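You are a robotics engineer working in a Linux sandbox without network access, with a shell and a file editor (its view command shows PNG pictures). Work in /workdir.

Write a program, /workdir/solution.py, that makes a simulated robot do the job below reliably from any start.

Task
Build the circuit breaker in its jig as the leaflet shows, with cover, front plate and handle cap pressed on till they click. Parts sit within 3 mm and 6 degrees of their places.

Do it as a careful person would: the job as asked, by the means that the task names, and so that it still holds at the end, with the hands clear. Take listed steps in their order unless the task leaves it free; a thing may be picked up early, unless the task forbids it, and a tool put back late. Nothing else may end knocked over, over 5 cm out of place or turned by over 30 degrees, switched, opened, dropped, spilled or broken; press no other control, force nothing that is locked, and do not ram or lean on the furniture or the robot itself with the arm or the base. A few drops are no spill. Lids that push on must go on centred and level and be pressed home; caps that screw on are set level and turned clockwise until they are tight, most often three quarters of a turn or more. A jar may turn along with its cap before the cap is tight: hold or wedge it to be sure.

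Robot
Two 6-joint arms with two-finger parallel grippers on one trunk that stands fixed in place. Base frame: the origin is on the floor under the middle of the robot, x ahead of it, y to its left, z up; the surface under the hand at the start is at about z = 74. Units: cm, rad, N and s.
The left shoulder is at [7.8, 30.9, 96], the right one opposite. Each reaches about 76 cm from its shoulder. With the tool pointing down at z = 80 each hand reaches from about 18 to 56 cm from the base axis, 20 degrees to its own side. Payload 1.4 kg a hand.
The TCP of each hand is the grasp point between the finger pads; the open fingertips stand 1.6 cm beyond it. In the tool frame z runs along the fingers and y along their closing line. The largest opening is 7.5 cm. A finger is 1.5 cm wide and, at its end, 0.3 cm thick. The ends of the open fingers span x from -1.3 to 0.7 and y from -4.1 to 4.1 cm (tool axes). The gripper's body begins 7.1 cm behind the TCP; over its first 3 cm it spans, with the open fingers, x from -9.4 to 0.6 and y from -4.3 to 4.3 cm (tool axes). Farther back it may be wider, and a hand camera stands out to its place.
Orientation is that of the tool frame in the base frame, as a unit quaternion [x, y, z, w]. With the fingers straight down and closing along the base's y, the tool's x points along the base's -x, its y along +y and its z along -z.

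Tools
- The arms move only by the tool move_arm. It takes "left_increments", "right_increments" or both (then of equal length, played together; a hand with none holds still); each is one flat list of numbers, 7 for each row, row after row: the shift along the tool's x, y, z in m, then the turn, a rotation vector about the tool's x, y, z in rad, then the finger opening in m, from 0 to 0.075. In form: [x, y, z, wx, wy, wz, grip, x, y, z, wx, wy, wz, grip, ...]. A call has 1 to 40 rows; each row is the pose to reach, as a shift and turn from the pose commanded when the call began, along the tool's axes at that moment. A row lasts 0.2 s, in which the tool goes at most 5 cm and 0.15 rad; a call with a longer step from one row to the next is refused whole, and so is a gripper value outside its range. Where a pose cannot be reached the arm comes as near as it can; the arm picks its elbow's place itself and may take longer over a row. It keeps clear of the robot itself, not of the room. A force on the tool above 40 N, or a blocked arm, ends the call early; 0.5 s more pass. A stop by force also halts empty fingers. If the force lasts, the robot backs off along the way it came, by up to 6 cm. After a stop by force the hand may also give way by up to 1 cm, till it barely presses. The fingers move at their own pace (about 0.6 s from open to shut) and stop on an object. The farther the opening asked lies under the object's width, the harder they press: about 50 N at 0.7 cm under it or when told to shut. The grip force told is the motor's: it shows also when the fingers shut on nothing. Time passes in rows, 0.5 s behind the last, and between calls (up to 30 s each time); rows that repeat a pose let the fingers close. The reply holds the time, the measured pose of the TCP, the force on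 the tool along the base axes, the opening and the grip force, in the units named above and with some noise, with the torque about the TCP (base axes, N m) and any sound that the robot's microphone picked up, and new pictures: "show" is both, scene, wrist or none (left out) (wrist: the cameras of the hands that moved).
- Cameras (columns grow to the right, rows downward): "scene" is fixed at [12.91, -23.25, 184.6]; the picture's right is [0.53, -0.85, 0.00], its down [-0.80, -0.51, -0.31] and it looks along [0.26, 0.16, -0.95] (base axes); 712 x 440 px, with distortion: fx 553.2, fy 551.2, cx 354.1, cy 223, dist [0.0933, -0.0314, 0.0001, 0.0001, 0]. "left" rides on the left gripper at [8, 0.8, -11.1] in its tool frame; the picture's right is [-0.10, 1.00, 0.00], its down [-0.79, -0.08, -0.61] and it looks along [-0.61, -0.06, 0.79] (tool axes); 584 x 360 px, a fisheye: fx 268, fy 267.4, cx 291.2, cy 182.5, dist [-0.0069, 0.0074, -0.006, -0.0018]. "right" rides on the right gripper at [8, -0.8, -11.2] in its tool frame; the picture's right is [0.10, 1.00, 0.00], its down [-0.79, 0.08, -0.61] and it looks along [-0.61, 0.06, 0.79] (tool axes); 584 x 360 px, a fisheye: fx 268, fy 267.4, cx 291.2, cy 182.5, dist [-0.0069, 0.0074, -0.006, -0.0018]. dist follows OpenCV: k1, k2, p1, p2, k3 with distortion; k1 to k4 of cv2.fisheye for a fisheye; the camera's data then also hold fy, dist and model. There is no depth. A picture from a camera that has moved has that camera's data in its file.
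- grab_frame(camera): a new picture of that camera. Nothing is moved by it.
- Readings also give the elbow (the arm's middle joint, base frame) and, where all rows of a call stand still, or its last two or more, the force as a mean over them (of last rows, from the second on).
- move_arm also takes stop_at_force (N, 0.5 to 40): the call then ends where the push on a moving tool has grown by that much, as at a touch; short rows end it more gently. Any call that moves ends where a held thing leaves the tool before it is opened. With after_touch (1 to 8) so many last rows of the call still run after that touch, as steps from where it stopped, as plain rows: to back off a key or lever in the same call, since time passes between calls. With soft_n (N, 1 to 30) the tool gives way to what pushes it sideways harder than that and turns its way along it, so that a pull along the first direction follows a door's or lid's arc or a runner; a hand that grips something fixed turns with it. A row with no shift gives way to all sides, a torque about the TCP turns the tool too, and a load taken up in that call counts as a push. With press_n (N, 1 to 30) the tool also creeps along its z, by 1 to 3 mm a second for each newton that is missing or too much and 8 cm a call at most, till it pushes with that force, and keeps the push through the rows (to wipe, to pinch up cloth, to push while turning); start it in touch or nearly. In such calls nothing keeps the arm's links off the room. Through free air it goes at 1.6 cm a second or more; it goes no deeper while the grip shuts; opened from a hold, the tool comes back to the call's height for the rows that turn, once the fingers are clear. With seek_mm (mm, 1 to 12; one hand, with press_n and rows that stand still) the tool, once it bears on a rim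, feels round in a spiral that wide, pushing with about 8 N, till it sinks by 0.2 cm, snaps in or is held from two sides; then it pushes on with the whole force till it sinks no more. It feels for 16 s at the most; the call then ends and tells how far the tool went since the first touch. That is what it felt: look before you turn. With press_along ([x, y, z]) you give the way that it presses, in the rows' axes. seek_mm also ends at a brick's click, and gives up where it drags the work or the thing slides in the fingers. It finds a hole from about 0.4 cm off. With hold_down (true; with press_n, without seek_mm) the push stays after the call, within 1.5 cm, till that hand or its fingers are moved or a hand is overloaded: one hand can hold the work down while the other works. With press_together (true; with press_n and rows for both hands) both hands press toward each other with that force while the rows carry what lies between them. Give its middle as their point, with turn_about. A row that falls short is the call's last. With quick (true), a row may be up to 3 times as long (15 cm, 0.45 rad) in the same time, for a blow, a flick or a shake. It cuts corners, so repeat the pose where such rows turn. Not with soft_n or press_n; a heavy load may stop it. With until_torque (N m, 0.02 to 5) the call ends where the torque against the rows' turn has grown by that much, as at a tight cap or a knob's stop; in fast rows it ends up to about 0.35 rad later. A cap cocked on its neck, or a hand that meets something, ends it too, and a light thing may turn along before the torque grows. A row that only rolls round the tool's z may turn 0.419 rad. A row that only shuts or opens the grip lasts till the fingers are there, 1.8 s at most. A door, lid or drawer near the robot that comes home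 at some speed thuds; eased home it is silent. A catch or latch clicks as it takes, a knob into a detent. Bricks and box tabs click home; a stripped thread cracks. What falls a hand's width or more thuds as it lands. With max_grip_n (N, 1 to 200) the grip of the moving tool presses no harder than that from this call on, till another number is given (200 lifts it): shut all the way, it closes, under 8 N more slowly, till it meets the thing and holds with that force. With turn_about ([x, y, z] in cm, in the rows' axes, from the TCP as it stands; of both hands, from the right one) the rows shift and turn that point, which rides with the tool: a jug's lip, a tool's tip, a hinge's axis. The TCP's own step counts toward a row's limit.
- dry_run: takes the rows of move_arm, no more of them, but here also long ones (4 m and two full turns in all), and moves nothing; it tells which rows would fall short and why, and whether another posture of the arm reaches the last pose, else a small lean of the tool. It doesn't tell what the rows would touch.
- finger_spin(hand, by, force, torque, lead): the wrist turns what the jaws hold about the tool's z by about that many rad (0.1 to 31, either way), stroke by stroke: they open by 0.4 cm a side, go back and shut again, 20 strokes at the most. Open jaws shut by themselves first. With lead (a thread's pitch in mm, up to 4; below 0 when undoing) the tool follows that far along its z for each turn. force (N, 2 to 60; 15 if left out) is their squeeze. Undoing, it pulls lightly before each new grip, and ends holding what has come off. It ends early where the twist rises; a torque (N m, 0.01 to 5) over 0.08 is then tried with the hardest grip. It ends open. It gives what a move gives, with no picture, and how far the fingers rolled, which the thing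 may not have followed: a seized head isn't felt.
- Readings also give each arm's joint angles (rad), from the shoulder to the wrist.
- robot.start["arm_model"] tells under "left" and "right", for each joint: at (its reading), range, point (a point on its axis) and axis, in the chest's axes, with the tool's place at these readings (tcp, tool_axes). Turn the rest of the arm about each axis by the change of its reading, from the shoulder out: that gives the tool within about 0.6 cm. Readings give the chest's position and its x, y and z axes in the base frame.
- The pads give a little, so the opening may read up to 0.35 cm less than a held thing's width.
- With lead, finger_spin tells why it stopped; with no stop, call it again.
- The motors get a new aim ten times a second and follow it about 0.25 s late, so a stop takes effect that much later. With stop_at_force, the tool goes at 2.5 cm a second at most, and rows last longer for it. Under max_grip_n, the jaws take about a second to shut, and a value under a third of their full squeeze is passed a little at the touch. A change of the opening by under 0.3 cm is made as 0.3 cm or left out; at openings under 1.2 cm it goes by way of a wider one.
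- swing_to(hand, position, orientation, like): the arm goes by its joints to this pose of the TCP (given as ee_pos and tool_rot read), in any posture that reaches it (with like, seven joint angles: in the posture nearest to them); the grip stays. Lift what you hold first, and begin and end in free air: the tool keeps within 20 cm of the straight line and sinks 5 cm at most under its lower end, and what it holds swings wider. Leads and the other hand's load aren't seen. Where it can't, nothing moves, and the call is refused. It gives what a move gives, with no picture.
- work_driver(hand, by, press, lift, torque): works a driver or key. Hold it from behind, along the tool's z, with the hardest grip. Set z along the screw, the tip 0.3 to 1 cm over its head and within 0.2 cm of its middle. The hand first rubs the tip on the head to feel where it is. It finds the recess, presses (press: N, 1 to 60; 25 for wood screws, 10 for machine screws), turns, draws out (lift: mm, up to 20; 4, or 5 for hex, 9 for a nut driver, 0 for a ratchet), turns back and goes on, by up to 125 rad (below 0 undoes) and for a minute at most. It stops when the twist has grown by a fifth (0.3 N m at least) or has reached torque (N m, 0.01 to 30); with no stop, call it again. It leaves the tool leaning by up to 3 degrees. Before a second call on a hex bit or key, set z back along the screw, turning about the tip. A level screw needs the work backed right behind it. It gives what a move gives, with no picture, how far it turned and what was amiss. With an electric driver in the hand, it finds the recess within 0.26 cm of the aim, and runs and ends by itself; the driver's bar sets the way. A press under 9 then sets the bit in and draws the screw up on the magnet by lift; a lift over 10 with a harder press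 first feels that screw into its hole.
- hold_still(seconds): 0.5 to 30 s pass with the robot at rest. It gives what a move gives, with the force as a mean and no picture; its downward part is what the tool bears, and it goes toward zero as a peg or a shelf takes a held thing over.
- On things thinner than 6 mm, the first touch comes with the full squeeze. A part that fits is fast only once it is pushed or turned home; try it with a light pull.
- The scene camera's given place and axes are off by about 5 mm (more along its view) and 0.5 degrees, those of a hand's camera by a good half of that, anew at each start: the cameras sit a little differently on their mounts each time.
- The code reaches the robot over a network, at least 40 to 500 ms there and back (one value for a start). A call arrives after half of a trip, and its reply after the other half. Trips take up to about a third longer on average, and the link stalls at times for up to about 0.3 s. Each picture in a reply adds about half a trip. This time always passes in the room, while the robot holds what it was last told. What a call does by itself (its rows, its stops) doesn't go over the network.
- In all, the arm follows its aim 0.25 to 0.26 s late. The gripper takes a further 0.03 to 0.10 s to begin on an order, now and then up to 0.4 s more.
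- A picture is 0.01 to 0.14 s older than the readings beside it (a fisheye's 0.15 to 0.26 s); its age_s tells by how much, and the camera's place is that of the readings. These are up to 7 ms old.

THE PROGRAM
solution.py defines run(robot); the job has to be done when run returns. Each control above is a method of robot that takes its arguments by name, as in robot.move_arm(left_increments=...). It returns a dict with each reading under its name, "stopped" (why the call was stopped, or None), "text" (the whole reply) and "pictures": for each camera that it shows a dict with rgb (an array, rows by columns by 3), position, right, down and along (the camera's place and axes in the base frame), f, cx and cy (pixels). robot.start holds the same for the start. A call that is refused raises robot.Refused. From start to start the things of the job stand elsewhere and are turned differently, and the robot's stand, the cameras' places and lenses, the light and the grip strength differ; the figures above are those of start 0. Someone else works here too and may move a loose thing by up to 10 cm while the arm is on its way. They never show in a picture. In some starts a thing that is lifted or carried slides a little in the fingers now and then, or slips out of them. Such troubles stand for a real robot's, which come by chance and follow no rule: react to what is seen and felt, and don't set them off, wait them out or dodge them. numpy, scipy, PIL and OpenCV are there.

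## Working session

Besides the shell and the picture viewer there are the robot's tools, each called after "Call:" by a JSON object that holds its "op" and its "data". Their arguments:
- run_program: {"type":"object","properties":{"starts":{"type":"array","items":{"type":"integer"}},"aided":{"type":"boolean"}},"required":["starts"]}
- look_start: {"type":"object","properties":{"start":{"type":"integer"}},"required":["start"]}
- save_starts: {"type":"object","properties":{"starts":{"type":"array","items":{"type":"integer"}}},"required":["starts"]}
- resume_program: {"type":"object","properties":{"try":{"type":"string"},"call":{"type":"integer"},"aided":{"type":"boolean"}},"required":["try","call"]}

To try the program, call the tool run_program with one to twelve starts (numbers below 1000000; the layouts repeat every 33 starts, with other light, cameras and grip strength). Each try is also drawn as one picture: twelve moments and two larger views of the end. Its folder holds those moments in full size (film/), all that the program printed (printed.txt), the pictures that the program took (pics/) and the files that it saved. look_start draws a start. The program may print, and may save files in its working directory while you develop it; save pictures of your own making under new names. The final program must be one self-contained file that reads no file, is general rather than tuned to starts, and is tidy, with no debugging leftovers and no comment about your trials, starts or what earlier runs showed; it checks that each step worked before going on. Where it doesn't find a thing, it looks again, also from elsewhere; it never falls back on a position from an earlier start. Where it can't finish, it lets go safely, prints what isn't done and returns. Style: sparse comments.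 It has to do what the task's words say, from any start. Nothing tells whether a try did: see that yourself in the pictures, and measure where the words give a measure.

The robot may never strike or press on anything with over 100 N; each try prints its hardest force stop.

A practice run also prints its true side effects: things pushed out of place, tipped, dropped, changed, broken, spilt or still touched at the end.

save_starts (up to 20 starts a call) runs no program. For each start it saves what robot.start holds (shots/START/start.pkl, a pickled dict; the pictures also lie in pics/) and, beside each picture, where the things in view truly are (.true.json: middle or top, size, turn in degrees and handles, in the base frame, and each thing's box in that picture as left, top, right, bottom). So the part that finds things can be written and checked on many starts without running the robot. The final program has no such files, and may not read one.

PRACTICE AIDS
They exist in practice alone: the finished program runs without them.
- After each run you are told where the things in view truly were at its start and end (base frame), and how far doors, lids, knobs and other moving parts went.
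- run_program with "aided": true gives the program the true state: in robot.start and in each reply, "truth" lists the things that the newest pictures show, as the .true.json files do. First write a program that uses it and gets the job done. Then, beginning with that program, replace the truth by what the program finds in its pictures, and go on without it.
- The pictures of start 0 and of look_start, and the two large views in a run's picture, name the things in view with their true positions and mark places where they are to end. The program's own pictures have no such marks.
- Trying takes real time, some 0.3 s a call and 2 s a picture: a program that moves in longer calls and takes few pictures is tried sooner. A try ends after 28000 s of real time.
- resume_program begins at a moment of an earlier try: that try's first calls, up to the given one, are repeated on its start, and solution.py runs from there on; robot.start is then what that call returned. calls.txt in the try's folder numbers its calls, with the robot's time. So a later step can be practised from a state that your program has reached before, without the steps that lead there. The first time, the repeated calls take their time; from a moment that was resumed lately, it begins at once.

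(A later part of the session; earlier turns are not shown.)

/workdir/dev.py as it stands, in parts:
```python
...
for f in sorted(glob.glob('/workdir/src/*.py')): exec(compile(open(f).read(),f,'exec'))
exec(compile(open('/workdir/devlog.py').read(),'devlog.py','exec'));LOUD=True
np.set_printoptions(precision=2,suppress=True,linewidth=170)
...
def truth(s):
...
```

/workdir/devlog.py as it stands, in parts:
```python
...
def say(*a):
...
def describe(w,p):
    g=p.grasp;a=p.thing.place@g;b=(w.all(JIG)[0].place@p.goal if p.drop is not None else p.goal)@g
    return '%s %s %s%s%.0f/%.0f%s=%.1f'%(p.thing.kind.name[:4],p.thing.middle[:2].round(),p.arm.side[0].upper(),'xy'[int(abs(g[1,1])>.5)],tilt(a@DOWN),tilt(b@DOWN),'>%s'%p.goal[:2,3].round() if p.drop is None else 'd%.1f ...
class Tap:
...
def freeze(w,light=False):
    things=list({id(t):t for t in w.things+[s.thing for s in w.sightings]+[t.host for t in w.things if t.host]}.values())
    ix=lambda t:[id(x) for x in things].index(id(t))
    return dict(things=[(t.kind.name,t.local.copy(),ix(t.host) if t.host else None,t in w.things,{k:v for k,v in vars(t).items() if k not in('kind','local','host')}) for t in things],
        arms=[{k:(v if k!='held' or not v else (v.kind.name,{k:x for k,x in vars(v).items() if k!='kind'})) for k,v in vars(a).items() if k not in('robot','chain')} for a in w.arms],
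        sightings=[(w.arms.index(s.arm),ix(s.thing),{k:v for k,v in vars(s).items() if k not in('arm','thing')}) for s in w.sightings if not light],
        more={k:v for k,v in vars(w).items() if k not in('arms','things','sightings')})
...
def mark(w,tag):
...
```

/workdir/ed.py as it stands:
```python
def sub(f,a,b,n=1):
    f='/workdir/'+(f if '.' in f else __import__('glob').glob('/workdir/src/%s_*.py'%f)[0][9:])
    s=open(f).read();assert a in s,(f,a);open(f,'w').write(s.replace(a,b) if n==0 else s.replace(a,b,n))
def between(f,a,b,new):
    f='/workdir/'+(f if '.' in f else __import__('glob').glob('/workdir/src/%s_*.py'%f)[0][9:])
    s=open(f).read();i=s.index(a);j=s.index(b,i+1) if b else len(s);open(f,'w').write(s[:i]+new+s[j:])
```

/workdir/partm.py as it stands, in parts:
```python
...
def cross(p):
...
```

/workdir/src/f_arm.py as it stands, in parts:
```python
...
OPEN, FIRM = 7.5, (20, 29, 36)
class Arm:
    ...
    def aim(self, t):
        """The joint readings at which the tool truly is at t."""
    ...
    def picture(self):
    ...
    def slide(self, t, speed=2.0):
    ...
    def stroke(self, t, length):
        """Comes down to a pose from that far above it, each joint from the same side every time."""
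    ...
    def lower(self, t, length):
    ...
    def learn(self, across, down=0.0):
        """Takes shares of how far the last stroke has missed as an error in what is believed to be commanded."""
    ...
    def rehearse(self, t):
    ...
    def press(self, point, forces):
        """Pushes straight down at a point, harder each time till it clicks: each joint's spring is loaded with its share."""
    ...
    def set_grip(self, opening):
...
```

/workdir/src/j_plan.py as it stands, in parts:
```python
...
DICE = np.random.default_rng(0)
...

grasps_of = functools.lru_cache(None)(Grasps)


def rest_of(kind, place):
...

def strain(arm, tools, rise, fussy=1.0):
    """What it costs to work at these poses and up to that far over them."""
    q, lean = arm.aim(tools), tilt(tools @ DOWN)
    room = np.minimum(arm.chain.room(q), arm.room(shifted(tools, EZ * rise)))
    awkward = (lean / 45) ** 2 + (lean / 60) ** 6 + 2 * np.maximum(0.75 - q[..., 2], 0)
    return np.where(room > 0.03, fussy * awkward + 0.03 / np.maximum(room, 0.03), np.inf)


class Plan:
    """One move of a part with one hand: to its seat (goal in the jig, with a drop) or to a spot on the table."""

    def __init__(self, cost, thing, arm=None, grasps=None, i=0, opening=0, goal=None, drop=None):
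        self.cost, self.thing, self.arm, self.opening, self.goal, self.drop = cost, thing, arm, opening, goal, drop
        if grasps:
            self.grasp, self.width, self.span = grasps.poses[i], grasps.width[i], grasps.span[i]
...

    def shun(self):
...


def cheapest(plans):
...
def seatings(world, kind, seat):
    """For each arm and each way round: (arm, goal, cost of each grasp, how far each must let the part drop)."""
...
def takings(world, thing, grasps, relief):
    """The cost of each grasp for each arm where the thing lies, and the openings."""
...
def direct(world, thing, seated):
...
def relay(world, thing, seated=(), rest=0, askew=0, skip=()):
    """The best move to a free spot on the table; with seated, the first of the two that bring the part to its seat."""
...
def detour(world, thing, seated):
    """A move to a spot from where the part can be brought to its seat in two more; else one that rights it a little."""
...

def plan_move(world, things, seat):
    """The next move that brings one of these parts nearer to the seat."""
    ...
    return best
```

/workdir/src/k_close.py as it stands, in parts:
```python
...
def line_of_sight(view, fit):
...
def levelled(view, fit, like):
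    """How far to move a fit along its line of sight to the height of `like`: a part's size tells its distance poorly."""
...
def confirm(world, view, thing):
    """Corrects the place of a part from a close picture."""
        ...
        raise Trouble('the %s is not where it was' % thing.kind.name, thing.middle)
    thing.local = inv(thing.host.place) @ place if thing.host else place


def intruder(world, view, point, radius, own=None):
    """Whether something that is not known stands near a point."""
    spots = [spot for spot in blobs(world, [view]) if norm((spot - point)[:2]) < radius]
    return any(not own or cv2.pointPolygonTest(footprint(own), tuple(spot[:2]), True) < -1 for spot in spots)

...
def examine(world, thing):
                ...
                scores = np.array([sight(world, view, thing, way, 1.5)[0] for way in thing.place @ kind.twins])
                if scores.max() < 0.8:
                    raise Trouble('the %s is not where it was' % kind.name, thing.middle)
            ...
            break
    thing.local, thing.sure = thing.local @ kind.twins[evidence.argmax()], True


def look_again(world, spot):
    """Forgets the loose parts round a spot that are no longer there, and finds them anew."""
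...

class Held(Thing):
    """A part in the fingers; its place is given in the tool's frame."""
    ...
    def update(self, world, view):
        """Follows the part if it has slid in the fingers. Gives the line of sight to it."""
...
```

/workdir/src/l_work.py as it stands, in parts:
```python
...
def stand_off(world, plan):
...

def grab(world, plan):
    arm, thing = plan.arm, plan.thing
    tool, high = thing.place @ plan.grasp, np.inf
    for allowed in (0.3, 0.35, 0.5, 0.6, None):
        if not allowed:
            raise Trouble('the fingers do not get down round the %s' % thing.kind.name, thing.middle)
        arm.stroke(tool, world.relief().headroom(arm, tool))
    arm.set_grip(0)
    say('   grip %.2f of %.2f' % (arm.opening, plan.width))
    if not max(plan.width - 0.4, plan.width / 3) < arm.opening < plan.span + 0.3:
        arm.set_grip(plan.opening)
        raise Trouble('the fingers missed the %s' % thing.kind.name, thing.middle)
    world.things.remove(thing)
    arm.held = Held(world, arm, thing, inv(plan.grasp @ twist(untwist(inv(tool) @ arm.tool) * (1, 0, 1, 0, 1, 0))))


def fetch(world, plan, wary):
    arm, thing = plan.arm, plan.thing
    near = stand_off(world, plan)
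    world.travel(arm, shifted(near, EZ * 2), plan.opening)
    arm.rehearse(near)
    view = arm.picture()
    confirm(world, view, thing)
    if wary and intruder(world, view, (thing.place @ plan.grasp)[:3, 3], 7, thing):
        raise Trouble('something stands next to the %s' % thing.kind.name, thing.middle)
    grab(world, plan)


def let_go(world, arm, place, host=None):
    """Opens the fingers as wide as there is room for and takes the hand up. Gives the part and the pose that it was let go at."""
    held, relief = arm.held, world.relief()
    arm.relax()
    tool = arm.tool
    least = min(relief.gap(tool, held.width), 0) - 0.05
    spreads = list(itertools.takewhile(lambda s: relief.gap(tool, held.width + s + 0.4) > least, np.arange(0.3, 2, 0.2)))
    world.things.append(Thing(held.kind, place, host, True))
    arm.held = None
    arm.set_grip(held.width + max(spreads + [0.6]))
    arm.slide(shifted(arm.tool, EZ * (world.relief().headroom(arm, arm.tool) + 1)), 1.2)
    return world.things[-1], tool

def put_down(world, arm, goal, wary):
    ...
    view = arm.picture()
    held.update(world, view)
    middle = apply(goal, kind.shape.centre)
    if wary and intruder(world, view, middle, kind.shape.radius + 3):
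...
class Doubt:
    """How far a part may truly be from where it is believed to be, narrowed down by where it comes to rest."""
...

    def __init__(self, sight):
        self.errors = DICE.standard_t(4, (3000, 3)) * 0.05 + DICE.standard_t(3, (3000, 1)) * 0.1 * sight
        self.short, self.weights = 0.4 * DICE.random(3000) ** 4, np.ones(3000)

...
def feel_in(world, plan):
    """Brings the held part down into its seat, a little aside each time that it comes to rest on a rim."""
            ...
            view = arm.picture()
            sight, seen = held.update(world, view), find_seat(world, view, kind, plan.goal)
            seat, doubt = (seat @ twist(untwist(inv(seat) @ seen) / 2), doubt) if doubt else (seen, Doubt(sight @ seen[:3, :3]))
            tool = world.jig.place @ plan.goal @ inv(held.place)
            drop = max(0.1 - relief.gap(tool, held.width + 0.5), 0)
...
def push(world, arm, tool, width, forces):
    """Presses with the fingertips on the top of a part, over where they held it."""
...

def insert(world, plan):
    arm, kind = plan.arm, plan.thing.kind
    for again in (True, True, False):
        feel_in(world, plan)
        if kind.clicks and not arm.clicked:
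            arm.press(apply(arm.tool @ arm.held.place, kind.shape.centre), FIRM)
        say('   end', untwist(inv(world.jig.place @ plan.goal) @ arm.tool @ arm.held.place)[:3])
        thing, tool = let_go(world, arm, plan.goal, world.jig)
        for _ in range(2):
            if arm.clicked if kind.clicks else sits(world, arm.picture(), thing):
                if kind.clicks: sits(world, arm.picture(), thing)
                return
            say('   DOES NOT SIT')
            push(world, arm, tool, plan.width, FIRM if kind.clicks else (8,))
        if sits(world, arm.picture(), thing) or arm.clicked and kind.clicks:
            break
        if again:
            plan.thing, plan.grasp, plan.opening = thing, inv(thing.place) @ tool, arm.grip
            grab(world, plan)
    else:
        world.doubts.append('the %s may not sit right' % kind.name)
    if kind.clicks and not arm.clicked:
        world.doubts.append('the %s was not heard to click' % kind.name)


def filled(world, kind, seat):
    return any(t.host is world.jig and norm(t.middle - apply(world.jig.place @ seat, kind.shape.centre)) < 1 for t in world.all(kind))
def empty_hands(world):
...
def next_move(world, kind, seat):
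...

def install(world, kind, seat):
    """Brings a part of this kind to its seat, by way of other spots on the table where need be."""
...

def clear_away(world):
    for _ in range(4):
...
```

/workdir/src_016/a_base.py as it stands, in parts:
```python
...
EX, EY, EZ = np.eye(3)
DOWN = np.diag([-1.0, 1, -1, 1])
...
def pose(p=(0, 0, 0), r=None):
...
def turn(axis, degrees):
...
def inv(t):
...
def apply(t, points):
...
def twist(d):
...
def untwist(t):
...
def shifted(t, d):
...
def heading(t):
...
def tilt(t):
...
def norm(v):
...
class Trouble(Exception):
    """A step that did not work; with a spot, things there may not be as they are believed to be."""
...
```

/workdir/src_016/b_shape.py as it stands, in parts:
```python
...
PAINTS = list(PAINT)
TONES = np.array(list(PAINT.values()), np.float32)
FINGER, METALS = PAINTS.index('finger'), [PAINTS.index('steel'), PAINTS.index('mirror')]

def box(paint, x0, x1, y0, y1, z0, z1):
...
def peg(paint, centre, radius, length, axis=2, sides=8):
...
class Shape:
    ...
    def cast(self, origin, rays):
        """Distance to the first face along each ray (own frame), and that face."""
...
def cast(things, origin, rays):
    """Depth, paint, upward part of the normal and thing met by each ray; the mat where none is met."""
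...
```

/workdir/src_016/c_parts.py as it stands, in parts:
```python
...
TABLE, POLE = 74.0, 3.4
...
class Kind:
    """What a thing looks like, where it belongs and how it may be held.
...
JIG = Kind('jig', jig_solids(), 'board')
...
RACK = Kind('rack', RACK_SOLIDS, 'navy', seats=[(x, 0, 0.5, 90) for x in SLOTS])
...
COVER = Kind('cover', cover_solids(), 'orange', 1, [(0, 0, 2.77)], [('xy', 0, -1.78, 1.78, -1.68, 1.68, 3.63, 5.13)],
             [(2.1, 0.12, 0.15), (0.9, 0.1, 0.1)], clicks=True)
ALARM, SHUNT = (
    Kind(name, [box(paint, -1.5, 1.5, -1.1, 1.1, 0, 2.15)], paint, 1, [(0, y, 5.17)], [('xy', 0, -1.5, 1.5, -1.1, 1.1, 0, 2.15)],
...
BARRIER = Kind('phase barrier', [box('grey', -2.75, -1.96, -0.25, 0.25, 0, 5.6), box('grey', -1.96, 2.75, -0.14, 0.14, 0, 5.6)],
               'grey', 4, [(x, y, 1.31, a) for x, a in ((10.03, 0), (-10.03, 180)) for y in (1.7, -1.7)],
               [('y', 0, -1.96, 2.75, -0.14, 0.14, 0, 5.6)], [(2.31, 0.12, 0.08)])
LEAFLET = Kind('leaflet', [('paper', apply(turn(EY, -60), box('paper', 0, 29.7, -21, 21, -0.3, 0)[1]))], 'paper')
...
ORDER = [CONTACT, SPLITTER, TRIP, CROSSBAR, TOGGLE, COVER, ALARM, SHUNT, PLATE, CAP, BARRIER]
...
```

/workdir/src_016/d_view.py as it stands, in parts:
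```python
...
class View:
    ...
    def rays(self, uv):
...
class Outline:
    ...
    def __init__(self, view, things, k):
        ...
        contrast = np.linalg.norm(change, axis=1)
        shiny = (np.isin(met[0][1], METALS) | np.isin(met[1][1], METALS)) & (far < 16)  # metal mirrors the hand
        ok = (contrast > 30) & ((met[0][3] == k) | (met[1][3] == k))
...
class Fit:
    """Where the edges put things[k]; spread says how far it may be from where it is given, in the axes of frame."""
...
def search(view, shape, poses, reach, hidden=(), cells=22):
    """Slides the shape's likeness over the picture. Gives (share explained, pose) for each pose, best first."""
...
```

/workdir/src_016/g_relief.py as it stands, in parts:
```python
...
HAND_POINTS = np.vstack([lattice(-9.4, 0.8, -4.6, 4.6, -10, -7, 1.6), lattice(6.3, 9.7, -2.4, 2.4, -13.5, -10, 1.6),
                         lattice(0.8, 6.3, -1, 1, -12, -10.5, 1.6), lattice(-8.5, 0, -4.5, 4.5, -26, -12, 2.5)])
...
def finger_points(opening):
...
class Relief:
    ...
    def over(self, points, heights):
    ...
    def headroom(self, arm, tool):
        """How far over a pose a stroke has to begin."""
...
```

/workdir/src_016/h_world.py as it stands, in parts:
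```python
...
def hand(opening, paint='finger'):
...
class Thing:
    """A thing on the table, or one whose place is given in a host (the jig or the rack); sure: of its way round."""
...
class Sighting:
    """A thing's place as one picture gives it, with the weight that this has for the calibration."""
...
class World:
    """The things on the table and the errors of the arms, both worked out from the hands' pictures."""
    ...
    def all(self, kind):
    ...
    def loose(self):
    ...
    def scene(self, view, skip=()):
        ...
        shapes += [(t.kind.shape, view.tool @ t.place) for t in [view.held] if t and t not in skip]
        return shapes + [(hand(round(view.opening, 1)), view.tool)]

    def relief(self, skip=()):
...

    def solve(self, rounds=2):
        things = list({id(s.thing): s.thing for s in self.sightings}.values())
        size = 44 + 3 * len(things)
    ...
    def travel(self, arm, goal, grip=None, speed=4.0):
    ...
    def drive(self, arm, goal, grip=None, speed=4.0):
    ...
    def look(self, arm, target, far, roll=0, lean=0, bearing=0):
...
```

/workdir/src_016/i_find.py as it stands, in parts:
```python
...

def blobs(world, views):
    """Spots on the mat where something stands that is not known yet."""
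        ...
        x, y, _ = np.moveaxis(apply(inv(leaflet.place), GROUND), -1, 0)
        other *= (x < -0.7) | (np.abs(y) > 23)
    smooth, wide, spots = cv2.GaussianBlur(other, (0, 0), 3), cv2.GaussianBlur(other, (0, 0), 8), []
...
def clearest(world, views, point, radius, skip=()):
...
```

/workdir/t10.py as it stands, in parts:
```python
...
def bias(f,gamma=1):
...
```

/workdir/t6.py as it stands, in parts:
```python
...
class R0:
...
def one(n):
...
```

View /workdir/v/stroke_stats.png

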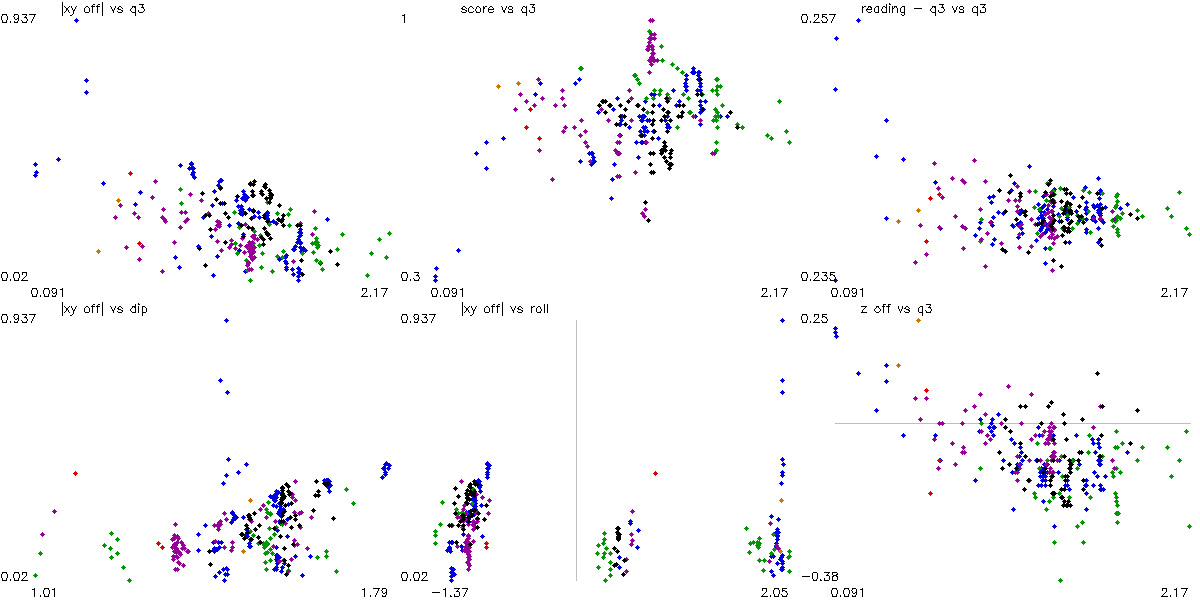

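```bash
cd /workdir && python - <<'E'
from ed import *
# ---- shapes
sub('b',"FINGER, METALS = PAINTS.index('finger'), [PAINTS.index('steel'), PAINTS.index('mirror')]","FINGER, METALS = PAINTS.index('finger'), [PAINTS.index(paint) for paint in ('steel', 'mirror', 'brass')]")
between('c',"ALARM, SHUNT = (","PLATE =",'''TERMINALS = [peg('brass', (x, y, 2.15), 0.22, 0.03, sides=6) for x in (-1.02, 1.02) for y in (-0.6, 0, 0.6)]
ALARM, SHUNT = (
    Kind(name, [box(paint, -1.5, 1.5, -1.1, 1.1, 0, 2.15)] + TERMINALS, paint, 1, [(0, y, 5.17)],
         [('xy', 0, -1.5, 1.5, -1.1, 1.1, 0, 2.15)], [(1.23, 0.09, 0.09)], drop=0.6, host=COVER, twins=(EZ, (0, 180)), label=label)
    for name, paint, y, label in (('alarm switch', 'yellow', 3.42, ('AL', 1.15)), ('shunt release', 'blue', -3.42, ('SHT', 1.5))))
''')
sub('d',"shiny = (np.isin(met[0][1], METALS) | np.isin(met[1][1], METALS)) & (far < 16)  # metal mirrors the hand",
        "shiny = np.isin(met[0][1], METALS) | np.isin(met[1][1], METALS) | (met[0][1] == met[1][1])\n        shiny &= far < 16  # near the hand, its shadow and its mirror image may turn a contrast round")
# ---- world
sub('h',"""        return shapes + [(hand(round(view.opening, 1)), view.tool)]
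""","""        shapes += [(hand(round(arm.opening, 1)), arm.tool) for arm in self.arms if arm.held and arm is not view.arm]
        return shapes + [(hand(round(view.opening, 1)), view.tool)]
""")
sub('h',"""    def solve(self, rounds=2):
""","""    def move(self, thing, place):
        \"\"\"Gives a thing a new place; its sightings so far keep the old one.\"\"\"
        old = Thing(thing.kind, thing.place)
        for sighting in self.sightings:
            if sighting.thing is thing:
                sighting.thing = old
        thing.local = inv(thing.host.place) @ place if thing.host else place

    def solve(self, rounds=2):
""")
sub('i',"def blobs(world, views):","def blobs(world, views, margin=0.7):")
sub('i',"other *= (x < -0.7) | (np.abs(y) > 23)","other *= (x < -margin) | (np.abs(y) > 22.3 + margin)")
# ---- plan
between('j',"def strain","class Plan",'''def strain(arm, tools, rise, fussy=1.0):
    """What it costs to work at these poses and up to that far over them. A stretched arm is unsteady."""
    low, high, lean = arm.aim(tools), arm.aim(shifted(tools, EZ * rise)), tilt(tools @ DOWN)
    room = np.minimum(arm.chain.room(low), arm.chain.room(high))
    awkward = (lean / 45) ** 2 + (lean / 60) ** 6 + 8 * np.maximum(0.8 - np.minimum(low, high)[..., 2], 0) ** 2
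    return np.where(room > 0.03, fussy * awkward + 0.03 / np.maximum(room, 0.03), np.inf)


''')
sub('j',"""grasps_of = functools.lru_cache(None)(Grasps)
""",'''class Pinches(Grasps):
    """The ways to take up a barrier that lies flat: by its edges, with the fingertips on the table."""

    def __init__(self):
        ways = itertools.product((0.9, 1.7), (-90, 90), (0, 15, -15, 30, -30), (0, 180))
        self.poses = np.array([pose(EZ * z) @ turn(EX, side + lean) @ turn(EZ, 90) @ DOWN @ turn(EZ, flip) @ pose(EZ * -1.5)
                               for z, side, lean, flip in ways])
        self.kind, self.family, self.cost = BARRIER, np.arange(len(self.poses)), np.zeros(len(self.poses))
        self.width = self.span = self.cost + 2 * BARRIER.shape.hi[0]

    def lying(self, rest):
        return 1.5 * ((BARRIER.rests[rest] @ self.poses)[:, 2, 2] < -0.5), np.ones(len(self.poses))

    def fitting(self, place, relief, i):
        return super().fitting(shifted(place, EZ * 0.6), relief, i)


grasps_of, PINCHES = functools.lru_cache(None)(Grasps), Pinches()
''')
sub('j','''    """One move of a part with one hand: to its seat (goal in the jig, with a drop) or to a spot on the table."""

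    def __init__(self, cost, thing, arm=None, grasps=None, i=0, opening=0, goal=None, drop=None):
        self.cost, self.thing, self.arm, self.opening, self.goal, self.drop = cost, thing, arm, opening, goal, drop
''','''    """One move of a part with one hand: to its seat (goal in the jig, with a drop), to the table or to the other hand (onward)."""

    def __init__(self, cost, thing, arm=None, grasps=None, i=0, opening=0, goal=None, drop=None, onward=None):
        self.cost, self.thing, self.arm, self.opening = cost, thing, arm, opening
        self.goal, self.drop, self.onward = goal, drop, onward
''')
between('j',"def plan_move",None,'''def extent(tools, opening, way):
    """How far along that way the hand takes up room at each of these poses."""
    own = way @ tools[:, :3, :3]
    return tools[:, :3, 3] @ way + np.maximum((own @ HAND_POINTS.T).max(1) + 1.2, (own @ finger_points(opening).T).max(1) + 0.5)


def passing(world, thing, taker, goal, cost, drop):
    """The best move of a barrier to the other hand, with a plane between the two hands."""
    giver, relief, best = next(arm for arm in world.arms if arm is not taker), world.relief([thing]), Plan(np.inf, thing)
    first, second = PINCHES if tilt(thing.place) > 45 else grasps_of(BARRIER), grasps_of(BARRIER)
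    taken, opening = takings(world, thing, first, relief)
    i, j = np.flatnonzero(np.isfinite(taken[giver])), np.flatnonzero(np.isfinite(cost))
    for bearing in range(0, 360, 90) if len(i) and len(j) else ():
        ways = [(turn(EZ, bearing) @ turn(EY, -rise))[:3, 0] for rise in (0, 8, 16, 30, 45)]
        ends = np.array([extent(first.poses[i], opening[i].max(), way) for way in ways])
        begins = np.array([-extent(second.poses[j], 2.5, -way) for way in ways])
        borders = np.arange(-2, 7, 0.4)[:, None, None]
        for x, y, yaw in itertools.product((30, 38), (-7, 0, 7), (-25, 0, 25)):
            place = pose((x, y, TABLE + 13)) @ turn(EZ, yaw - bearing - 90 * np.sign(giver.chain.base[1]))
            offered = place @ first.poses[i]
            giving = (first.cost + taken[giver])[i] + strain(giver, offered, 1, 0.2)
            giving[relief.over(apply(offered, HAND_POINTS[::3]), relief.wide) < 2] = np.inf
            giving = np.where(ends < borders, giving, np.inf).reshape(-1, len(i))
            taking = np.where(begins > borders, cost[j] + strain(taker, place @ second.poses[j], 6, 0.3), np.inf).reshape(-1, len(j))
            totals = 2 + abs(yaw) / 100 + giving.min(1) + taking.min(1)
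            k = totals.argmin()
            if totals[k] < best.cost:
                a, b = i[giving[k].argmin()], j[taking[k].argmin()]
                onward = Plan(0, thing, taker, second, b, 2.5, goal, drop[b])
                best = Plan(totals[k], thing, giver, first, a, opening[a], place, onward=onward)
    return best


def by_stages(world, things, seated, best):
    """Tries the ways over other spots on the table, and moving a neighbour away, while the best plan is poor."""
    for askew, enough in ((0, 3.2), (15, 7), (-15, 7), (30, 12), (-30, 12)):
        if best.cost > enough:
            best = cheapest([best] + [relay(world, thing, seated, 0, askew) for thing in things])
    for thing in things:
        if best.cost > 7:
            best = cheapest([best, detour(world, thing, seated)])
        others = [t for t in world.loose() if t is not thing and norm(t.middle - thing.middle) < 20]
        for other in sorted(others, key=lambda t: norm(t.middle - thing.middle)):
            if np.isinf(best.cost) and any(np.isfinite(relay(world, thing, seated, 0, a, [other]).cost) for a in (0, 15, -15)):
                best = relay(world, other, rest=rest_of(other.kind, other.place))
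    return best


def plan_move(world, things, seat):
    """The next move that brings one of these parts nearer to the seat."""
    seated = seatings(world, things[0].kind, seat)
    if not np.isfinite([cost for _, _, cost, _ in seated]).any():
        raise Trouble('its place cannot be reached')
    best = cheapest(direct(world, thing, seated) for thing in things)
    if things[0].kind is not BARRIER:
        best = by_stages(world, things, seated, best)
    elif best.cost > 8:  # a barrier does not stand on the table
        best = cheapest([best] + [passing(world, thing, *seating) for thing in things for seating in seated])
    if np.isinf(best.cost):
        raise Trouble('it cannot be taken hold of where it lies', things[0].middle)
    return best
''')
# ---- close looks
sub('k',"    thing.local = inv(thing.host.place) @ place if thing.host else place\n","    world.move(thing, place)\n")
sub('k',"blobs(world, [view]) if","blobs(world, [view], 3.5) if")
sub('k',"scores.max() < 0.8","scores.max() < 0.65")
sub('k',"    thing.local, thing.sure = thing.local @ kind.twins[evidence.argmax()], True\n","    world.move(thing, thing.place @ kind.twins[evidence.argmax()])\n    thing.sure = True\n")
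between('k',"class Held",None,'''def texture(view):
    detail = np.log(view.rgb + 15)
    detail -= cv2.GaussianBlur(detail, (0, 0), 2.5)
    return detail / np.sqrt(cv2.GaussianBlur((detail ** 2).sum(2), (0, 0), 4) + 0.002)[..., None]


class Held(Thing):
    """A part in the fingers; its place is given in the tool's frame. vague: how much less sure that is than after a plain grip."""

    def __init__(self, world, arm, thing, guess):
        super().__init__(thing.kind, guess)
        self.width, self.bias, self.vague, view = arm.opening, np.zeros(3), 1, arm.picture()
        fit = self.fit(world, view, (0.4, 0.05, 0.3, 0.003, 0.006, 0.006), view.tool)
        self.bias = 0.6 * levelled(view, fit, thing.place) @ view.tool[:3, :3]
        change = untwist(inv(guess) @ shifted(inv(view.tool) @ fit.place, self.bias))
        self.local = guess @ twist(change * np.clip(fit.score / 0.3 - 1, 0, 1))
        self.remember(view, fit)
        off = untwist(self.local @ inv(guess))
        say('   held %.2f' % fit.score, off[:3], np.degrees(off[3:]), 'bias %.2f' % self.bias[2])

    def shown(self, view):
        return self.kind.shape, view.tool @ shifted(self.local, -self.bias)

    def fit(self, world, view, spread, frame, guess=None):
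        return Fit(view, [self.shown(view)] + world.scene(view, [self]), 0, spread, (8, 6, 4, 3, 2, 2), frame, guess)

    def remember(self, view, fit):
        window = np.stack(np.meshgrid(np.arange(120, 460), np.arange(60, 330)), -1)
        which = cast([self.shown(view), (hand(round(view.opening, 1)), view.tool)], view.place[:3, 3], view.rays(window))[3]
        part, fingers = (cv2.dilate(np.float32(which == k).reshape(window.shape[:2]), np.ones((n, n))) for k, n in ((0, 3), (1, 5)))
        self.mask = part * (1 - fingers)
        self.look = texture(view)[60:330, 120:460] * self.mask[..., None]
        self.score, self.sight = fit.score, line_of_sight(view, fit) @ view.tool[:3, :3]

    def still(self, view):
        """Whether the part shows on the very pixels that it did."""
        now = texture(view)[35:355, 114:466]
        scale = (self.look ** 2).sum() * cv2.matchTemplate((now ** 2).sum(2), self.mask, cv2.TM_CCORR)
        match = cv2.matchTemplate(now, self.look, cv2.TM_CCORR) / np.sqrt(np.maximum(scale, 1e-6))
        say('   still %.2f of %.2f' % (match[24:27, 5:8].max(), match.max()))
        return match[24:27, 5:8].max() >= max(match.max(), 0.35)

    def slid(self, world, view):
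        """Whether the part has slid in the fingers; if so, its place follows."""
        if self.still(view):
            return False
        shape, across = self.kind.shape, np.cross(view.tool[:3, 1], EZ)
        upright = pose(view.tool[:3, 3], np.c_[across / norm(across), view.tool[:3, 1], np.cross(across / norm(across), view.tool[:3, 1])])
        fit = self.fit(world, view, (0.1, 0.03, 0.4, 0.003, 0.02, 0.006), upright)
        if fit.score < 0.75 * self.score:
            poses = [view.tool @ turn(EY, a) @ self.local for a in (0, -10, 10, -20, 20, -35, 35)]
            others = [self.fit(world, view, (1, 0.03, 1, 0.003, 0.5, 0.006), upright, guess)
                      for _, guess in search(view, shape, poses, 1.5, world.scene(view, [self]))[:3]]
            fit = max([fit] + [other for other in others if other.score > fit.score + 0.15], key=lambda f: f.score)
        seen = shifted(inv(view.tool) @ fit.place, self.bias)
        moved = np.sqrt((np.cross(apply(seen, shape.marks) - apply(self.local, shape.marks), self.sight) ** 2).sum(1).mean())
        off = untwist(seen @ inv(self.local))
        say('   hand %.2f' % fit.score, off[:3], np.degrees(off[3:]), 'moved %.2f' % moved)
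        if fit.score < 0.4 or moved < 0.1:
            return False
        self.local, self.vague = seen, 1.6
        self.remember(view, fit)
        return True


def find_seat(world, view, kind, goal):
    """Where the picture puts a place in the jig."""
    jig, reaches = world.jig, (6, 4, 3, 2, 2, 2)
    shapes, frame = [(JIG.shape, jig.place)] + world.scene(view, [jig]), pose((jig.place @ goal)[:3, 3])
    fit = Fit(view, shapes, 0, (0.3, 0.3, 0.2, 0.004, 0.004, 0.008), reaches, frame)
    for step in (0.5, 1, 1.5):
        if fit.score < 0.66 - step / 8:
            fit = max([fit] + [Fit(view, shapes, 0, (0.6, 0.6, 0.3, 0.006, 0.006, 0.012), reaches, frame, shifted(jig.place, step * d))
                               for d in (EX, -EX, EY, -EY)], key=lambda f: f.score)
    if fit.score > 0.65:
        world.sightings.append(Sighting(view, jig, fit))
    place = fit.place if fit.score > 0.4 else jig.place
    off = untwist(inv(goal) @ inv(jig.place) @ fit.place @ goal)
    say('   jig %.2f %d' % (fit.score, fit.seen), off[:3], np.degrees(off[3:]))
    for host in world.all(kind.host):
        shapes = [(host.kind.shape, place @ host.local)] + world.scene(view, [host])
        fit = Fit(view, shapes, 0, (0.06, 0.06, 0.002, 0.0002, 0.0002, 0.01), reaches[2:])
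        off = untwist(inv(place @ host.kind.seats[0]) @ fit.place)
        say('   host %.2f %d' % (fit.score, fit.seen), off[:3], np.degrees(off[3:]))
        place = (fit.place if fit.score > 0.4 else place @ host.local) @ inv(host.kind.seats[0])
    return place @ goal


def shows_seated(world, view, thing):
    seat, shape = find_seat(world, view, thing.kind, thing.local), thing.kind.shape
    fit = Fit(view, [(shape, seat)] + world.scene(view, [thing]), 0, (0.3, 0.3, 0.3, 0.05, 0.05, 0.05), (8, 6, 4, 3, 2, 2))
    place = shifted(fit.place, levelled(view, fit, seat))
    off = untwist(inv(seat) @ place)
    say('   sits %.2f' % fit.score, off[:3], np.degrees(off[3:]), 'by size %.2f' % (fit.place - place)[2, 3])
    good = fit.score > 0.45 and norm(apply(place, fit.focus) - apply(seat, fit.focus)) < 0.3 and norm(off[3:]) < 0.09
    if good:
        thing.local = thing.local @ twist(np.clip(off, -0.12, 0.12) * (1, 1, 0, 0, 0, 1))
    return good


def sits(world, arm, thing):
    """Whether a part that was let go sits in its place, as seen from over it or else from farther off; if not, the hand comes back."""
    back = arm.tool
    if shows_seated(world, arm.picture(), thing) or any(
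            shows_seated(world, view, thing) for bearing in (0, 70, -70) for view in world.look(arm, thing.middle, 20, 0, 20, bearing)
            if clearest(world, [view], thing.middle + EZ * thing.kind.shape.centre[2], 1, [thing])):
        return True
    world.travel(arm, shifted(back, EZ * 2))
    arm.slide(back)
    return False
''')
# ---- work
between('l',"def grab","def let_go",'''def grab(world, plan):
    arm, thing = plan.arm, plan.thing
    tool, high = thing.place @ plan.grasp, np.inf
    for allowed in (0.3, 0.35, 0.5, 0.6):
        arm.stroke(tool, world.relief().headroom(arm, tool))
        off = untwist(inv(tool) @ arm.tool)
        say('   at', off[:3], np.degrees(off[3:]), arm.force)
        before, high = high, arm.tool[2, 3] - tool[2, 3]
        down = high < max(0.7, before - 0.25) and norm(arm.learn(0.7, 0.7)) < allowed
        if down or high > max(0.7, before - 0.25):
            break
    if not down:
        raise Trouble('the fingers do not get down round the %s' % thing.kind.name, thing.middle)
    if plan.grasps is PINCHES:
        arm.lower(shifted(tool, -EZ), 1)
    arm.set_grip(0)
    say('   grip %.2f of %.2f' % (arm.opening, plan.width))
    if not max(plan.width - 0.4, plan.width / 3) < arm.opening < plan.span + 0.3:
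        arm.set_grip(plan.opening)
        raise Trouble('the fingers missed the %s' % thing.kind.name, thing.middle)
    world.things.remove(thing)
    arm.held = Held(world, arm, thing, inv(plan.grasp @ twist(untwist(inv(tool) @ arm.tool) * (1, 0, 1, 0, 1, 0))))


def fetch(world, plan, wary):
    arm, thing = plan.arm, plan.thing
    near = stand_off(world, plan)
    world.travel(arm, shifted(near, EZ * 2), plan.opening)
    arm.rehearse(near)
    view = arm.picture()
    confirm(world, view, thing)
    if wary and intruder(world, view, (thing.place @ plan.grasp)[:3, 3], 7, thing):
        raise Trouble('something stands next to the %s' % thing.kind.name, thing.middle)
    grab(world, plan)


def hand_over(world, plan):
    """Each hand comes in from its own side; the one that gives keeps still till the other has hold."""
    giver, onward, taker = plan.arm, plan.onward, plan.onward.arm
    offered, away = plan.goal @ inv(giver.held.place), EY * 8 * np.sign(giver.chain.base[1])
    waiting = shifted(plan.goal @ onward.grasp, EZ * 6 - away)
    world.travel(giver, shifted(offered, away))
    world.drive(taker, waiting, onward.opening)
    giver.slide(offered)
    giver.held.slid(world, giver.picture())
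    onward.thing = Thing(BARRIER, giver.tool @ giver.held.place)
    world.things.append(onward.thing)
    try:
        near = stand_off(world, onward)
        taker.slide(near)
        taker.rehearse(near)
        confirm(world, taker.picture(), onward.thing)
        grab(world, onward)
    except Trouble as trouble:
        world.things.remove(onward.thing)
        taker.slide(shifted(taker.tool, EZ * 3))
        taker.slide(waiting)
        raise Trouble(str(trouble))
    giver.held, taker.held.vague = None, 1.6
    giver.set_grip(giver.opening + 1.6)
    giver.slide(giver.tool @ pose(EZ * -5), 1.5)
    giver.slide(shifted(giver.tool, away))


''')
sub('l',"    held.update(world, view)\n    middle","    held.slid(world, view)\n    middle")
sub('l',"""    def __init__(self, sight):
        self.errors = DICE.standard_t(4, (3000, 3)) * 0.05 + DICE.standard_t(3, (3000, 1)) * 0.1 * sight
""","""    def __init__(self, sight, vague):
        self.errors = (DICE.standard_t(4, (3000, 3)) * 0.05 + DICE.standard_t(3, (3000, 1)) * 0.1 * sight) * vague
""")
between('l',"            sight, seen = held.update","            tool = world.jig","""            slid, seen = held.slid(world, view), find_seat(world, view, kind, plan.goal)
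            seat = seat @ twist(untwist(inv(seat) @ seen) / 2) if doubt else seen
            if slid or not doubt:
                doubt = Doubt(view.tool[:3, :3] @ held.sight @ seen[:3, :3], held.vague)
""")
between('l',"def insert","def filled",'''def insert(world, plan):
    arm, kind = plan.arm, plan.thing.kind
    for again in (True, True, False):
        feel_in(world, plan)
        if kind.clicks and not arm.clicked:
            arm.press(apply(arm.tool @ arm.held.place, kind.shape.centre), FIRM)
        say('   end', untwist(inv(world.jig.place @ plan.goal) @ arm.tool @ arm.held.place)[:3])
        thing, tool = let_go(world, arm, plan.goal, world.jig)
        for _ in range(2):
            if arm.clicked if kind.clicks else sits(world, arm, thing):
                if kind.clicks: shows_seated(world, arm.picture(), thing)
                return
            say('   DOES NOT SIT')
            push(world, arm, tool, plan.width, FIRM if kind.clicks else (8,))
        if arm.clicked and kind.clicks or sits(world, arm, thing):
            break
        if again:
            plan.thing, plan.grasp, plan.opening = thing, inv(thing.place) @ tool, arm.grip
            grab(world, plan)
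    else:
        world.doubts.append('the %s may not sit right' % kind.name)
    if kind.clicks and not arm.clicked:
        world.doubts.append('the %s was not heard to click' % kind.name)


''')
between('l',"def install","def clear_away",'''def carry_out(world, plan, wary):
    """Does what is left to do of a plan."""
    if not any(arm.held for arm in world.arms):
        fetch(world, plan, wary)
    if plan.onward and plan.arm.held:
        hand_over(world, plan)
    plan = plan.onward or plan
    if plan.drop is None:
        put_down(world, plan.arm, plan.goal, wary)
    else:
        insert(world, plan)


def install(world, kind, seat):
    """Brings a part of this kind to its seat, by way of other spots on the table where need be."""
    troubles, spot, plan = 0, None, None
    for _ in range(16):
        if filled(world, kind, seat):
            return
        mark(world, (kind.name, troubles))
        try:
            if spot is not None:
                look_again(world, spot)
                spot = None
            if kind is not BARRIER or not any(arm.held for arm in world.arms):
                plan = None
                empty_hands(world)
                world.solve(1)
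                plan = next_move(world, kind, seat)
            say(kind.name, seat[:3, 3], describe(world, plan))
            carry_out(world, plan, troubles < 2)
        except Trouble as trouble:
            say('TROUBLE', trouble)
            troubles, spot = troubles + 1, trouble.spot
            if troubles > 6:
                raise
            if plan:
                plan.shun()
    raise Trouble('the %s cannot be brought to its place' % kind.name)


''')
sub('devlog.py',"for k,x in vars(v).items() if k!='kind'}","for k,x in vars(v).items() if k not in('kind','look','mask')}")
sub('devlog.py',"'d%.1f'%p.drop if p.drop>0 else '',p.cost)","'d%.1f'%p.drop if p.drop>0 else '',p.cost)+(' then '+describe(w,p.onward) if p.onward else '')")
E
cat t6.py; cat > t19.py <<'E'
from t6 import *
def made(x,y):
    w=World(R0(0));jig=Thing(JIG,pose((x,y,74)));rack=Thing(RACK,pose((x,y+34,74)))
    w.things=[jig,rack,Thing(LEAFLET,pose((x+23,y+10,74)))]+[Thing(BARRIER,s,rack) for s in RACK.seats]+[Thing(k,s,jig) for k in ORDER[:-1] for s in k.seats]
    return w
def brief(w,p):
    t=lambda g:'%.0f'%np.degrees(np.arctan2(g[0,2],-g[2,2]))+'cf'[int(g[2,0]>0)]+'(%.1f,%.1f)'%tuple(apply(g,(0,0,1.63))[[0,2]])
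    return p.arm.side[0]+t(p.grasp)+('>'+t(p.onward.grasp)+'@%.0f,%.0f,%.0f'%(*p.goal[:2,3],heading(p.goal)) if p.onward else '')+'=%.1f'%p.cost
if __name__=='__main__':
  for x,y in ((40,-20),(40,-15),(40,-5),(45,-15),(45,-10),(45,-5),(50,-20),(50,-15),(50,-10),(50,-5),(55,-5)):
    w=made(x,y);o=[];t0=time.time()
    for seat in BARRIER.seats:
        try: p=plan_move(w,[t for t in w.all(BARRIER) if t.host is not w.jig],seat)
        except Trouble as e: o.append(str(e));continue
        o.append(brief(w,p));w.things.remove(p.thing);w.things.append(Thing(BARRIER,seat,w.jig))
    print(x,y,' | '.join(o),'%.0fs'%(time.time()-t0))
E
OMP_NUM_THREADS=1 python t19.py
```

```text
from dev import *
KINDS={k.name:k for k in ORDER+[JIG,RACK,LEAFLET]}
class R0:
    def __init__(s,n): s.start=start(n)
def stocked(n):
    w=World(R0(n));d=pickle.load(open(f'stock/{n}.pkl','rb'))
    w.things=[Thing(KINDS[k],p) for k,p in d['things']]
    for t in w.all(BARRIER): t.host=w.all(RACK)[0];t.local=inv(t.host.place)@t.local
    for a,(e,m) in zip(w.arms,d['arms']): a.errors,a.mount=e,m
    return w
def show(w,p):
    if not np.isfinite(p.cost): return 'NONE@%s/%d'%(p.thing.middle[:2].round(),heading(p.thing.place))
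    g=p.grasp;a=p.thing.place@g;b=(w.all(JIG)[0].place@p.goal if p.drop is not None else p.goal)@g
    return '%s%s%.0f/%.0f%s=%.1f'%(p.arm.side[0].upper(),'xy'[int(abs(g[1,1])>.5)],tilt(a@DOWN),tilt(b@DOWN),'>'+'~'*int(p.span>p.width)+p.thing.kind.name[:2] if p.drop is None else 'd%.1f'%p.drop if p.drop>0 else '',p.cost)
def settled(k,t):
    r=k.rests[rest_of(k,t)];return shifted(turn(EZ,heading(t@inv(r)))@r,(t[0,3],t[1,3],74))
def dry(w,kinds=ORDER):
    jig=w.all(JIG)[0];out=[]
    for kind in kinds:
        o=[]
        for seat in kind.seats:
            for _ in range(5):
                loose=[t for t in w.all(kind) if t.host is not jig]
                if not loose: break
                try: p=plan_move(w,loose,seat)
                except Trouble as e: o.append(str(e));p=Plan(np.inf,loose[0])
                o.append(show(w,p));w.things.remove(p.thing)
                if p.drop is None and np.isfinite(p.cost): w.things.append(Thing(p.thing.kind,settled(p.thing.kind,p.goal)))
                else: w.things.append(Thing(kind,seat,jig));break
        out.append(kind.name[:4]+' '+' '.join(o))
    return out
def one(n):
    w=stocked(n);t0=time.time();o=dry(w);print(n,w.all(JIG)[0].middle[:2].round(),round(time.time()-t0),'s',' | '.join(o));sys.stdout.flush()
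if __name__=='__main__':
    from multiprocessing import Pool
    Pool(2).map(one,[int(a) for a in sys.argv[1:]] or [int(f[6:-4]) for f in sorted(glob.glob('stock/*.pkl'))],1)
40 -20 r20c(-0.2,3.5)=1.2 | r20c(-0.8,3.5)=1.8 | l-20f(-0.8,4.1)=1.9 | it cannot be taken hold of where it lies 8s
40 -15 r30c(-0.2,3.7)=2.1 | r35c(-0.2,3.9)=2.7 | l-10f(-0.8,3.7)=1.0 | l-20f(-1.4,4.1)=1.4 6s
40 -5 l30c(-0.2,3.7)=2.1 | l35c(-0.8,3.3)=2.9 | l0c(0.4,3.5)=0.6 | l0c(0.4,3.5)=0.6 6s
45 -15 r35c(-0.8,3.3)=3.1 | r40c(-0.8,3.7)=4.0 | l-10f(1.0,3.5)=1.9 | l-20f(-0.8,4.1)=2.0 5s
45 -10 r45c(-0.8,4.9)=5.9 | l-50f(1.6,2.1)>40c(-0.8,3.7)@38,7,90=8.3 | l-10c(-0.2,3.5)=0.8 | l-20c(-0.2,3.5)=1.3 12s
45 -5 l35c(-0.8,3.3)=3.3 | l40c(-0.8,3.7)=4.7 | l0c(0.4,3.5)=0.6 | l-10c(-0.2,3.5)=0.7 5s
50 -20 r35c(-0.8,3.3)=3.3 | r40c(-0.8,3.7)=4.6 | l-30f(1.6,3.3)=3.9 | l-45f(1.6,2.7)=7.3 4s
50 -15 r45c(-0.8,4.9)=5.9 | l-50f(1.6,2.1)>40c(-0.8,3.7)@38,7,90=8.3 | l-35c(-0.8,3.9)=2.8 | l-30f(1.6,3.3)=3.4 10s
50 -10 l-50f(1.6,2.1)>40c(-0.8,3.7)@38,7,90=8.3 | l-50f(1.6,2.1)>40c(-0.8,3.7)@38,7,90=8.3 | l-20c(-0.2,3.5)=1.3 | l-30c(-0.2,3.7)=2.2 20s
50 -5 l45c(-0.8,4.9)=6.2 | l-50f(1.6,2.1)>40c(-0.8,3.7)@38,7,90=8.3 | l-10c(-0.2,3.5)=0.7 | l-20c(-0.2,3.5)=1.2 12s
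55 -5 l-40f(1.6,2.1)>45c(-1.4,4.9)@38,7,90=10.1 | l-45c(2.2,2.7)>45c(-1.4,4.9)@30,0,90=10.1 | l-20c(-0.2,3.5)=1.7 | it cannot be taken hold of where it lies 12s
```

```bash
cd /workdir && cat > t21.py <<'E'
from t19 import *
import collections
def mat(xy):
    x,y=xy;w=made(x,y);B=w.all(BARRIER);o=[]
    for k,seat in enumerate(BARRIER.seats):
        other=Thing(BARRIER,BARRIER.seats[k^1],w.jig);row=[]
        for second in (0,1):
            if second: w.things.append(other)
            s=seatings(w,BARRIER,seat);r=[]
            for t in B:
                p=direct(w,t,s)
                if p.cost>8: p=cheapest([p]+[passing(w,t,*z) for z in s])
                r.append('%s%.0f%s'%(p.arm.side[0],p.cost,'*' if p.onward else '') if np.isfinite(p.cost) else '-')
            row.append(' '.join(r))
        row.append('jig %.0f'%direct(w,other,seatings(w,BARRIER,seat)).cost)
        w.things.remove(other);o.append(['FL','FR','NL','NR'][k]+' '+' / '.join(row))
    print(x,y,' | '.join(o));sys.stdout.flush()
if __name__=='__main__':
    C=collections.defaultdict(list)
    for s in range(33):
        b=[t for t in truth(s) if 'barrier' in t['name']]
        if b: c=np.array([t['centre'] for t in b]);C[(int(round((c[:,0].min()+3.9)/5)*5),int(round((c[:,1].mean()-34)/5)*5))].append(s)
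    print(dict(C))
    from multiprocessing import Pool
    Pool(2).map(mat,sorted(C),1)
E
OMP_NUM_THREADS=1 timeout 570 python t21.py
```

```text
{(45, -5): [0, 4, 8, 9, 17, 18, 20, 24, 29], (45, -15): [1, 10, 16], (50, -10): [2, 28], (40, -20): [3, 5], (50, -20): [6, 11], (45, -10): [7, 21, 27], (40, -10): [12, 23, 26, 31], (55, -5): [13, 32], (40, -15): [14, 15], (40, -5): [19, 25], (50, -5): [22], (50, -15): [30]}
40 -15 FL r2 r3 r3 r4 / r2 r3 r3 r4 / jig 1 | FR r2 r3 r3 r4 / r2 r3 r3 r4 / jig 1 | NL l1 l1 l1 l1 / l1 l1 l1 l1 / jig 1 | NR l1 l1 l1 l1 / l1 l1 l1 l1 / jig 1
40 -20 FL r1 r2 r2 r3 / r1 r2 r2 r3 / jig 1 | FR r1 r2 r2 r3 / r1 r2 r2 r3 / jig 1 | NL l2 l2 l2 l2 / l2 l2 l2 l2 / jig 1 | NR - - - - / - - - - / jig 1
40 -10 FL r4 r4 l4 l4 / r4 r4 l4 l4 / jig 1 | FR r4 r4 r6 l8* / r4 r4 r6 l8* / jig 1 | NL l1 l1 l1 l1 / l1 l1 l1 l1 / jig 1 | NR l1 l1 l1 l1 / l1 l1 l1 l1 / jig 1
40 -5 FL l2 l2 l2 l2 / l2 l2 l2 l2 / jig 1 | FR l3 l3 l3 l3 / l3 l3 l3 l3 / jig 1 | NL l1 l1 l1 l1 / l1 l1 l1 l1 / jig 1 | NR l1 l1 l1 l1 / l1 l1 l1 l1 / jig 1
45 -15 FL r3 r4 r6 l8* / r3 r4 r6 l8* / jig 1 | FR r3 r4 r6 l8* / r3 r4 r6 l8* / jig 1 | NL l2 l2 l2 l2 / l2 l2 l2 l2 / jig 1 | NR l2 l2 l2 l2 / l2 l2 l2 l2 / jig 1
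45 -5 FL l3 l3 l3 l3 / l3 l3 l3 l3 / jig 2 | FR l5 l5 l5 l5 / l5 l5 l5 l5 / jig 2 | NL l1 l1 l1 l1 / l1 l1 l1 l1 / jig 1 | NR l1 l1 l1 l1 / l1 l1 l1 l1 / jig 1
45 -10 FL r6 l8* l8 l7 / r6 l8* l8 l7 / jig 2 | FR r6 l8* l8* l8* / r6 l8* l8* l8* / jig 1 | NL l1 l1 l1 l1 / l1 l1 l1 l1 / jig 1 | NR l1 l1 l1 l1 / l1 l1 l1 l1 / jig 1
50 -20 FL r3 r5 r8 l8* / r3 r5 r8 l8* / jig 2 | FR r3 r5 r8 l8* / r3 r5 r8 l8* / jig 2 | NL l4 l4 l4 l4 / l4 l4 l4 l4 / jig 1 | NR l7 l7 l7 l7 / l7 l7 l7 l7 / jig 1
50 -15 FL r6 l8* l8* l8* / r6 l8* l8* l8* / jig 2 | FR r6 l8* l8* l8* / r6 l8* l8* l8* / jig 2 | NL l3 l3 l3 l3 / l3 l3 l3 l3 / jig 1 | NR l3 l3 l3 l3 / l3 l3 l3 l3 / jig 1
50 -5 FL l6 l6 l6 l7 / l6 l6 l6 l7 / jig 3 | FR l8* l8* l9* l10* / l8* l8* l9* l10* / jig 3 | NL l1 l1 l1 l1 / l1 l1 l1 l1 / jig 1 | NR l1 l1 l1 l1 / l1 l1 l1 l1 / jig 1
50 -10 FL l8* l8* l8* l9* / l8* l8* l8* l9* / jig 3 | FR l8* l8* l8* l9* / l8* l8* l8* l9* / jig 2 | NL l1 l1 l1 l1 / l1 l1 l1 l1 / jig 1 | NR l2 l2 l2 l2 / l2 l2 l2 l2 / jig 1
55 -5 FL l10* l11* - - / l10* l11* - - / jig 6 | FR l9* l10* - - / l9* l10* - - / jig 6 | NL l1 l1 l2 - / l1 l1 l2 - / jig 1 | NR l2 l2 l3 - / l2 l2 l3 - / jig 1
```

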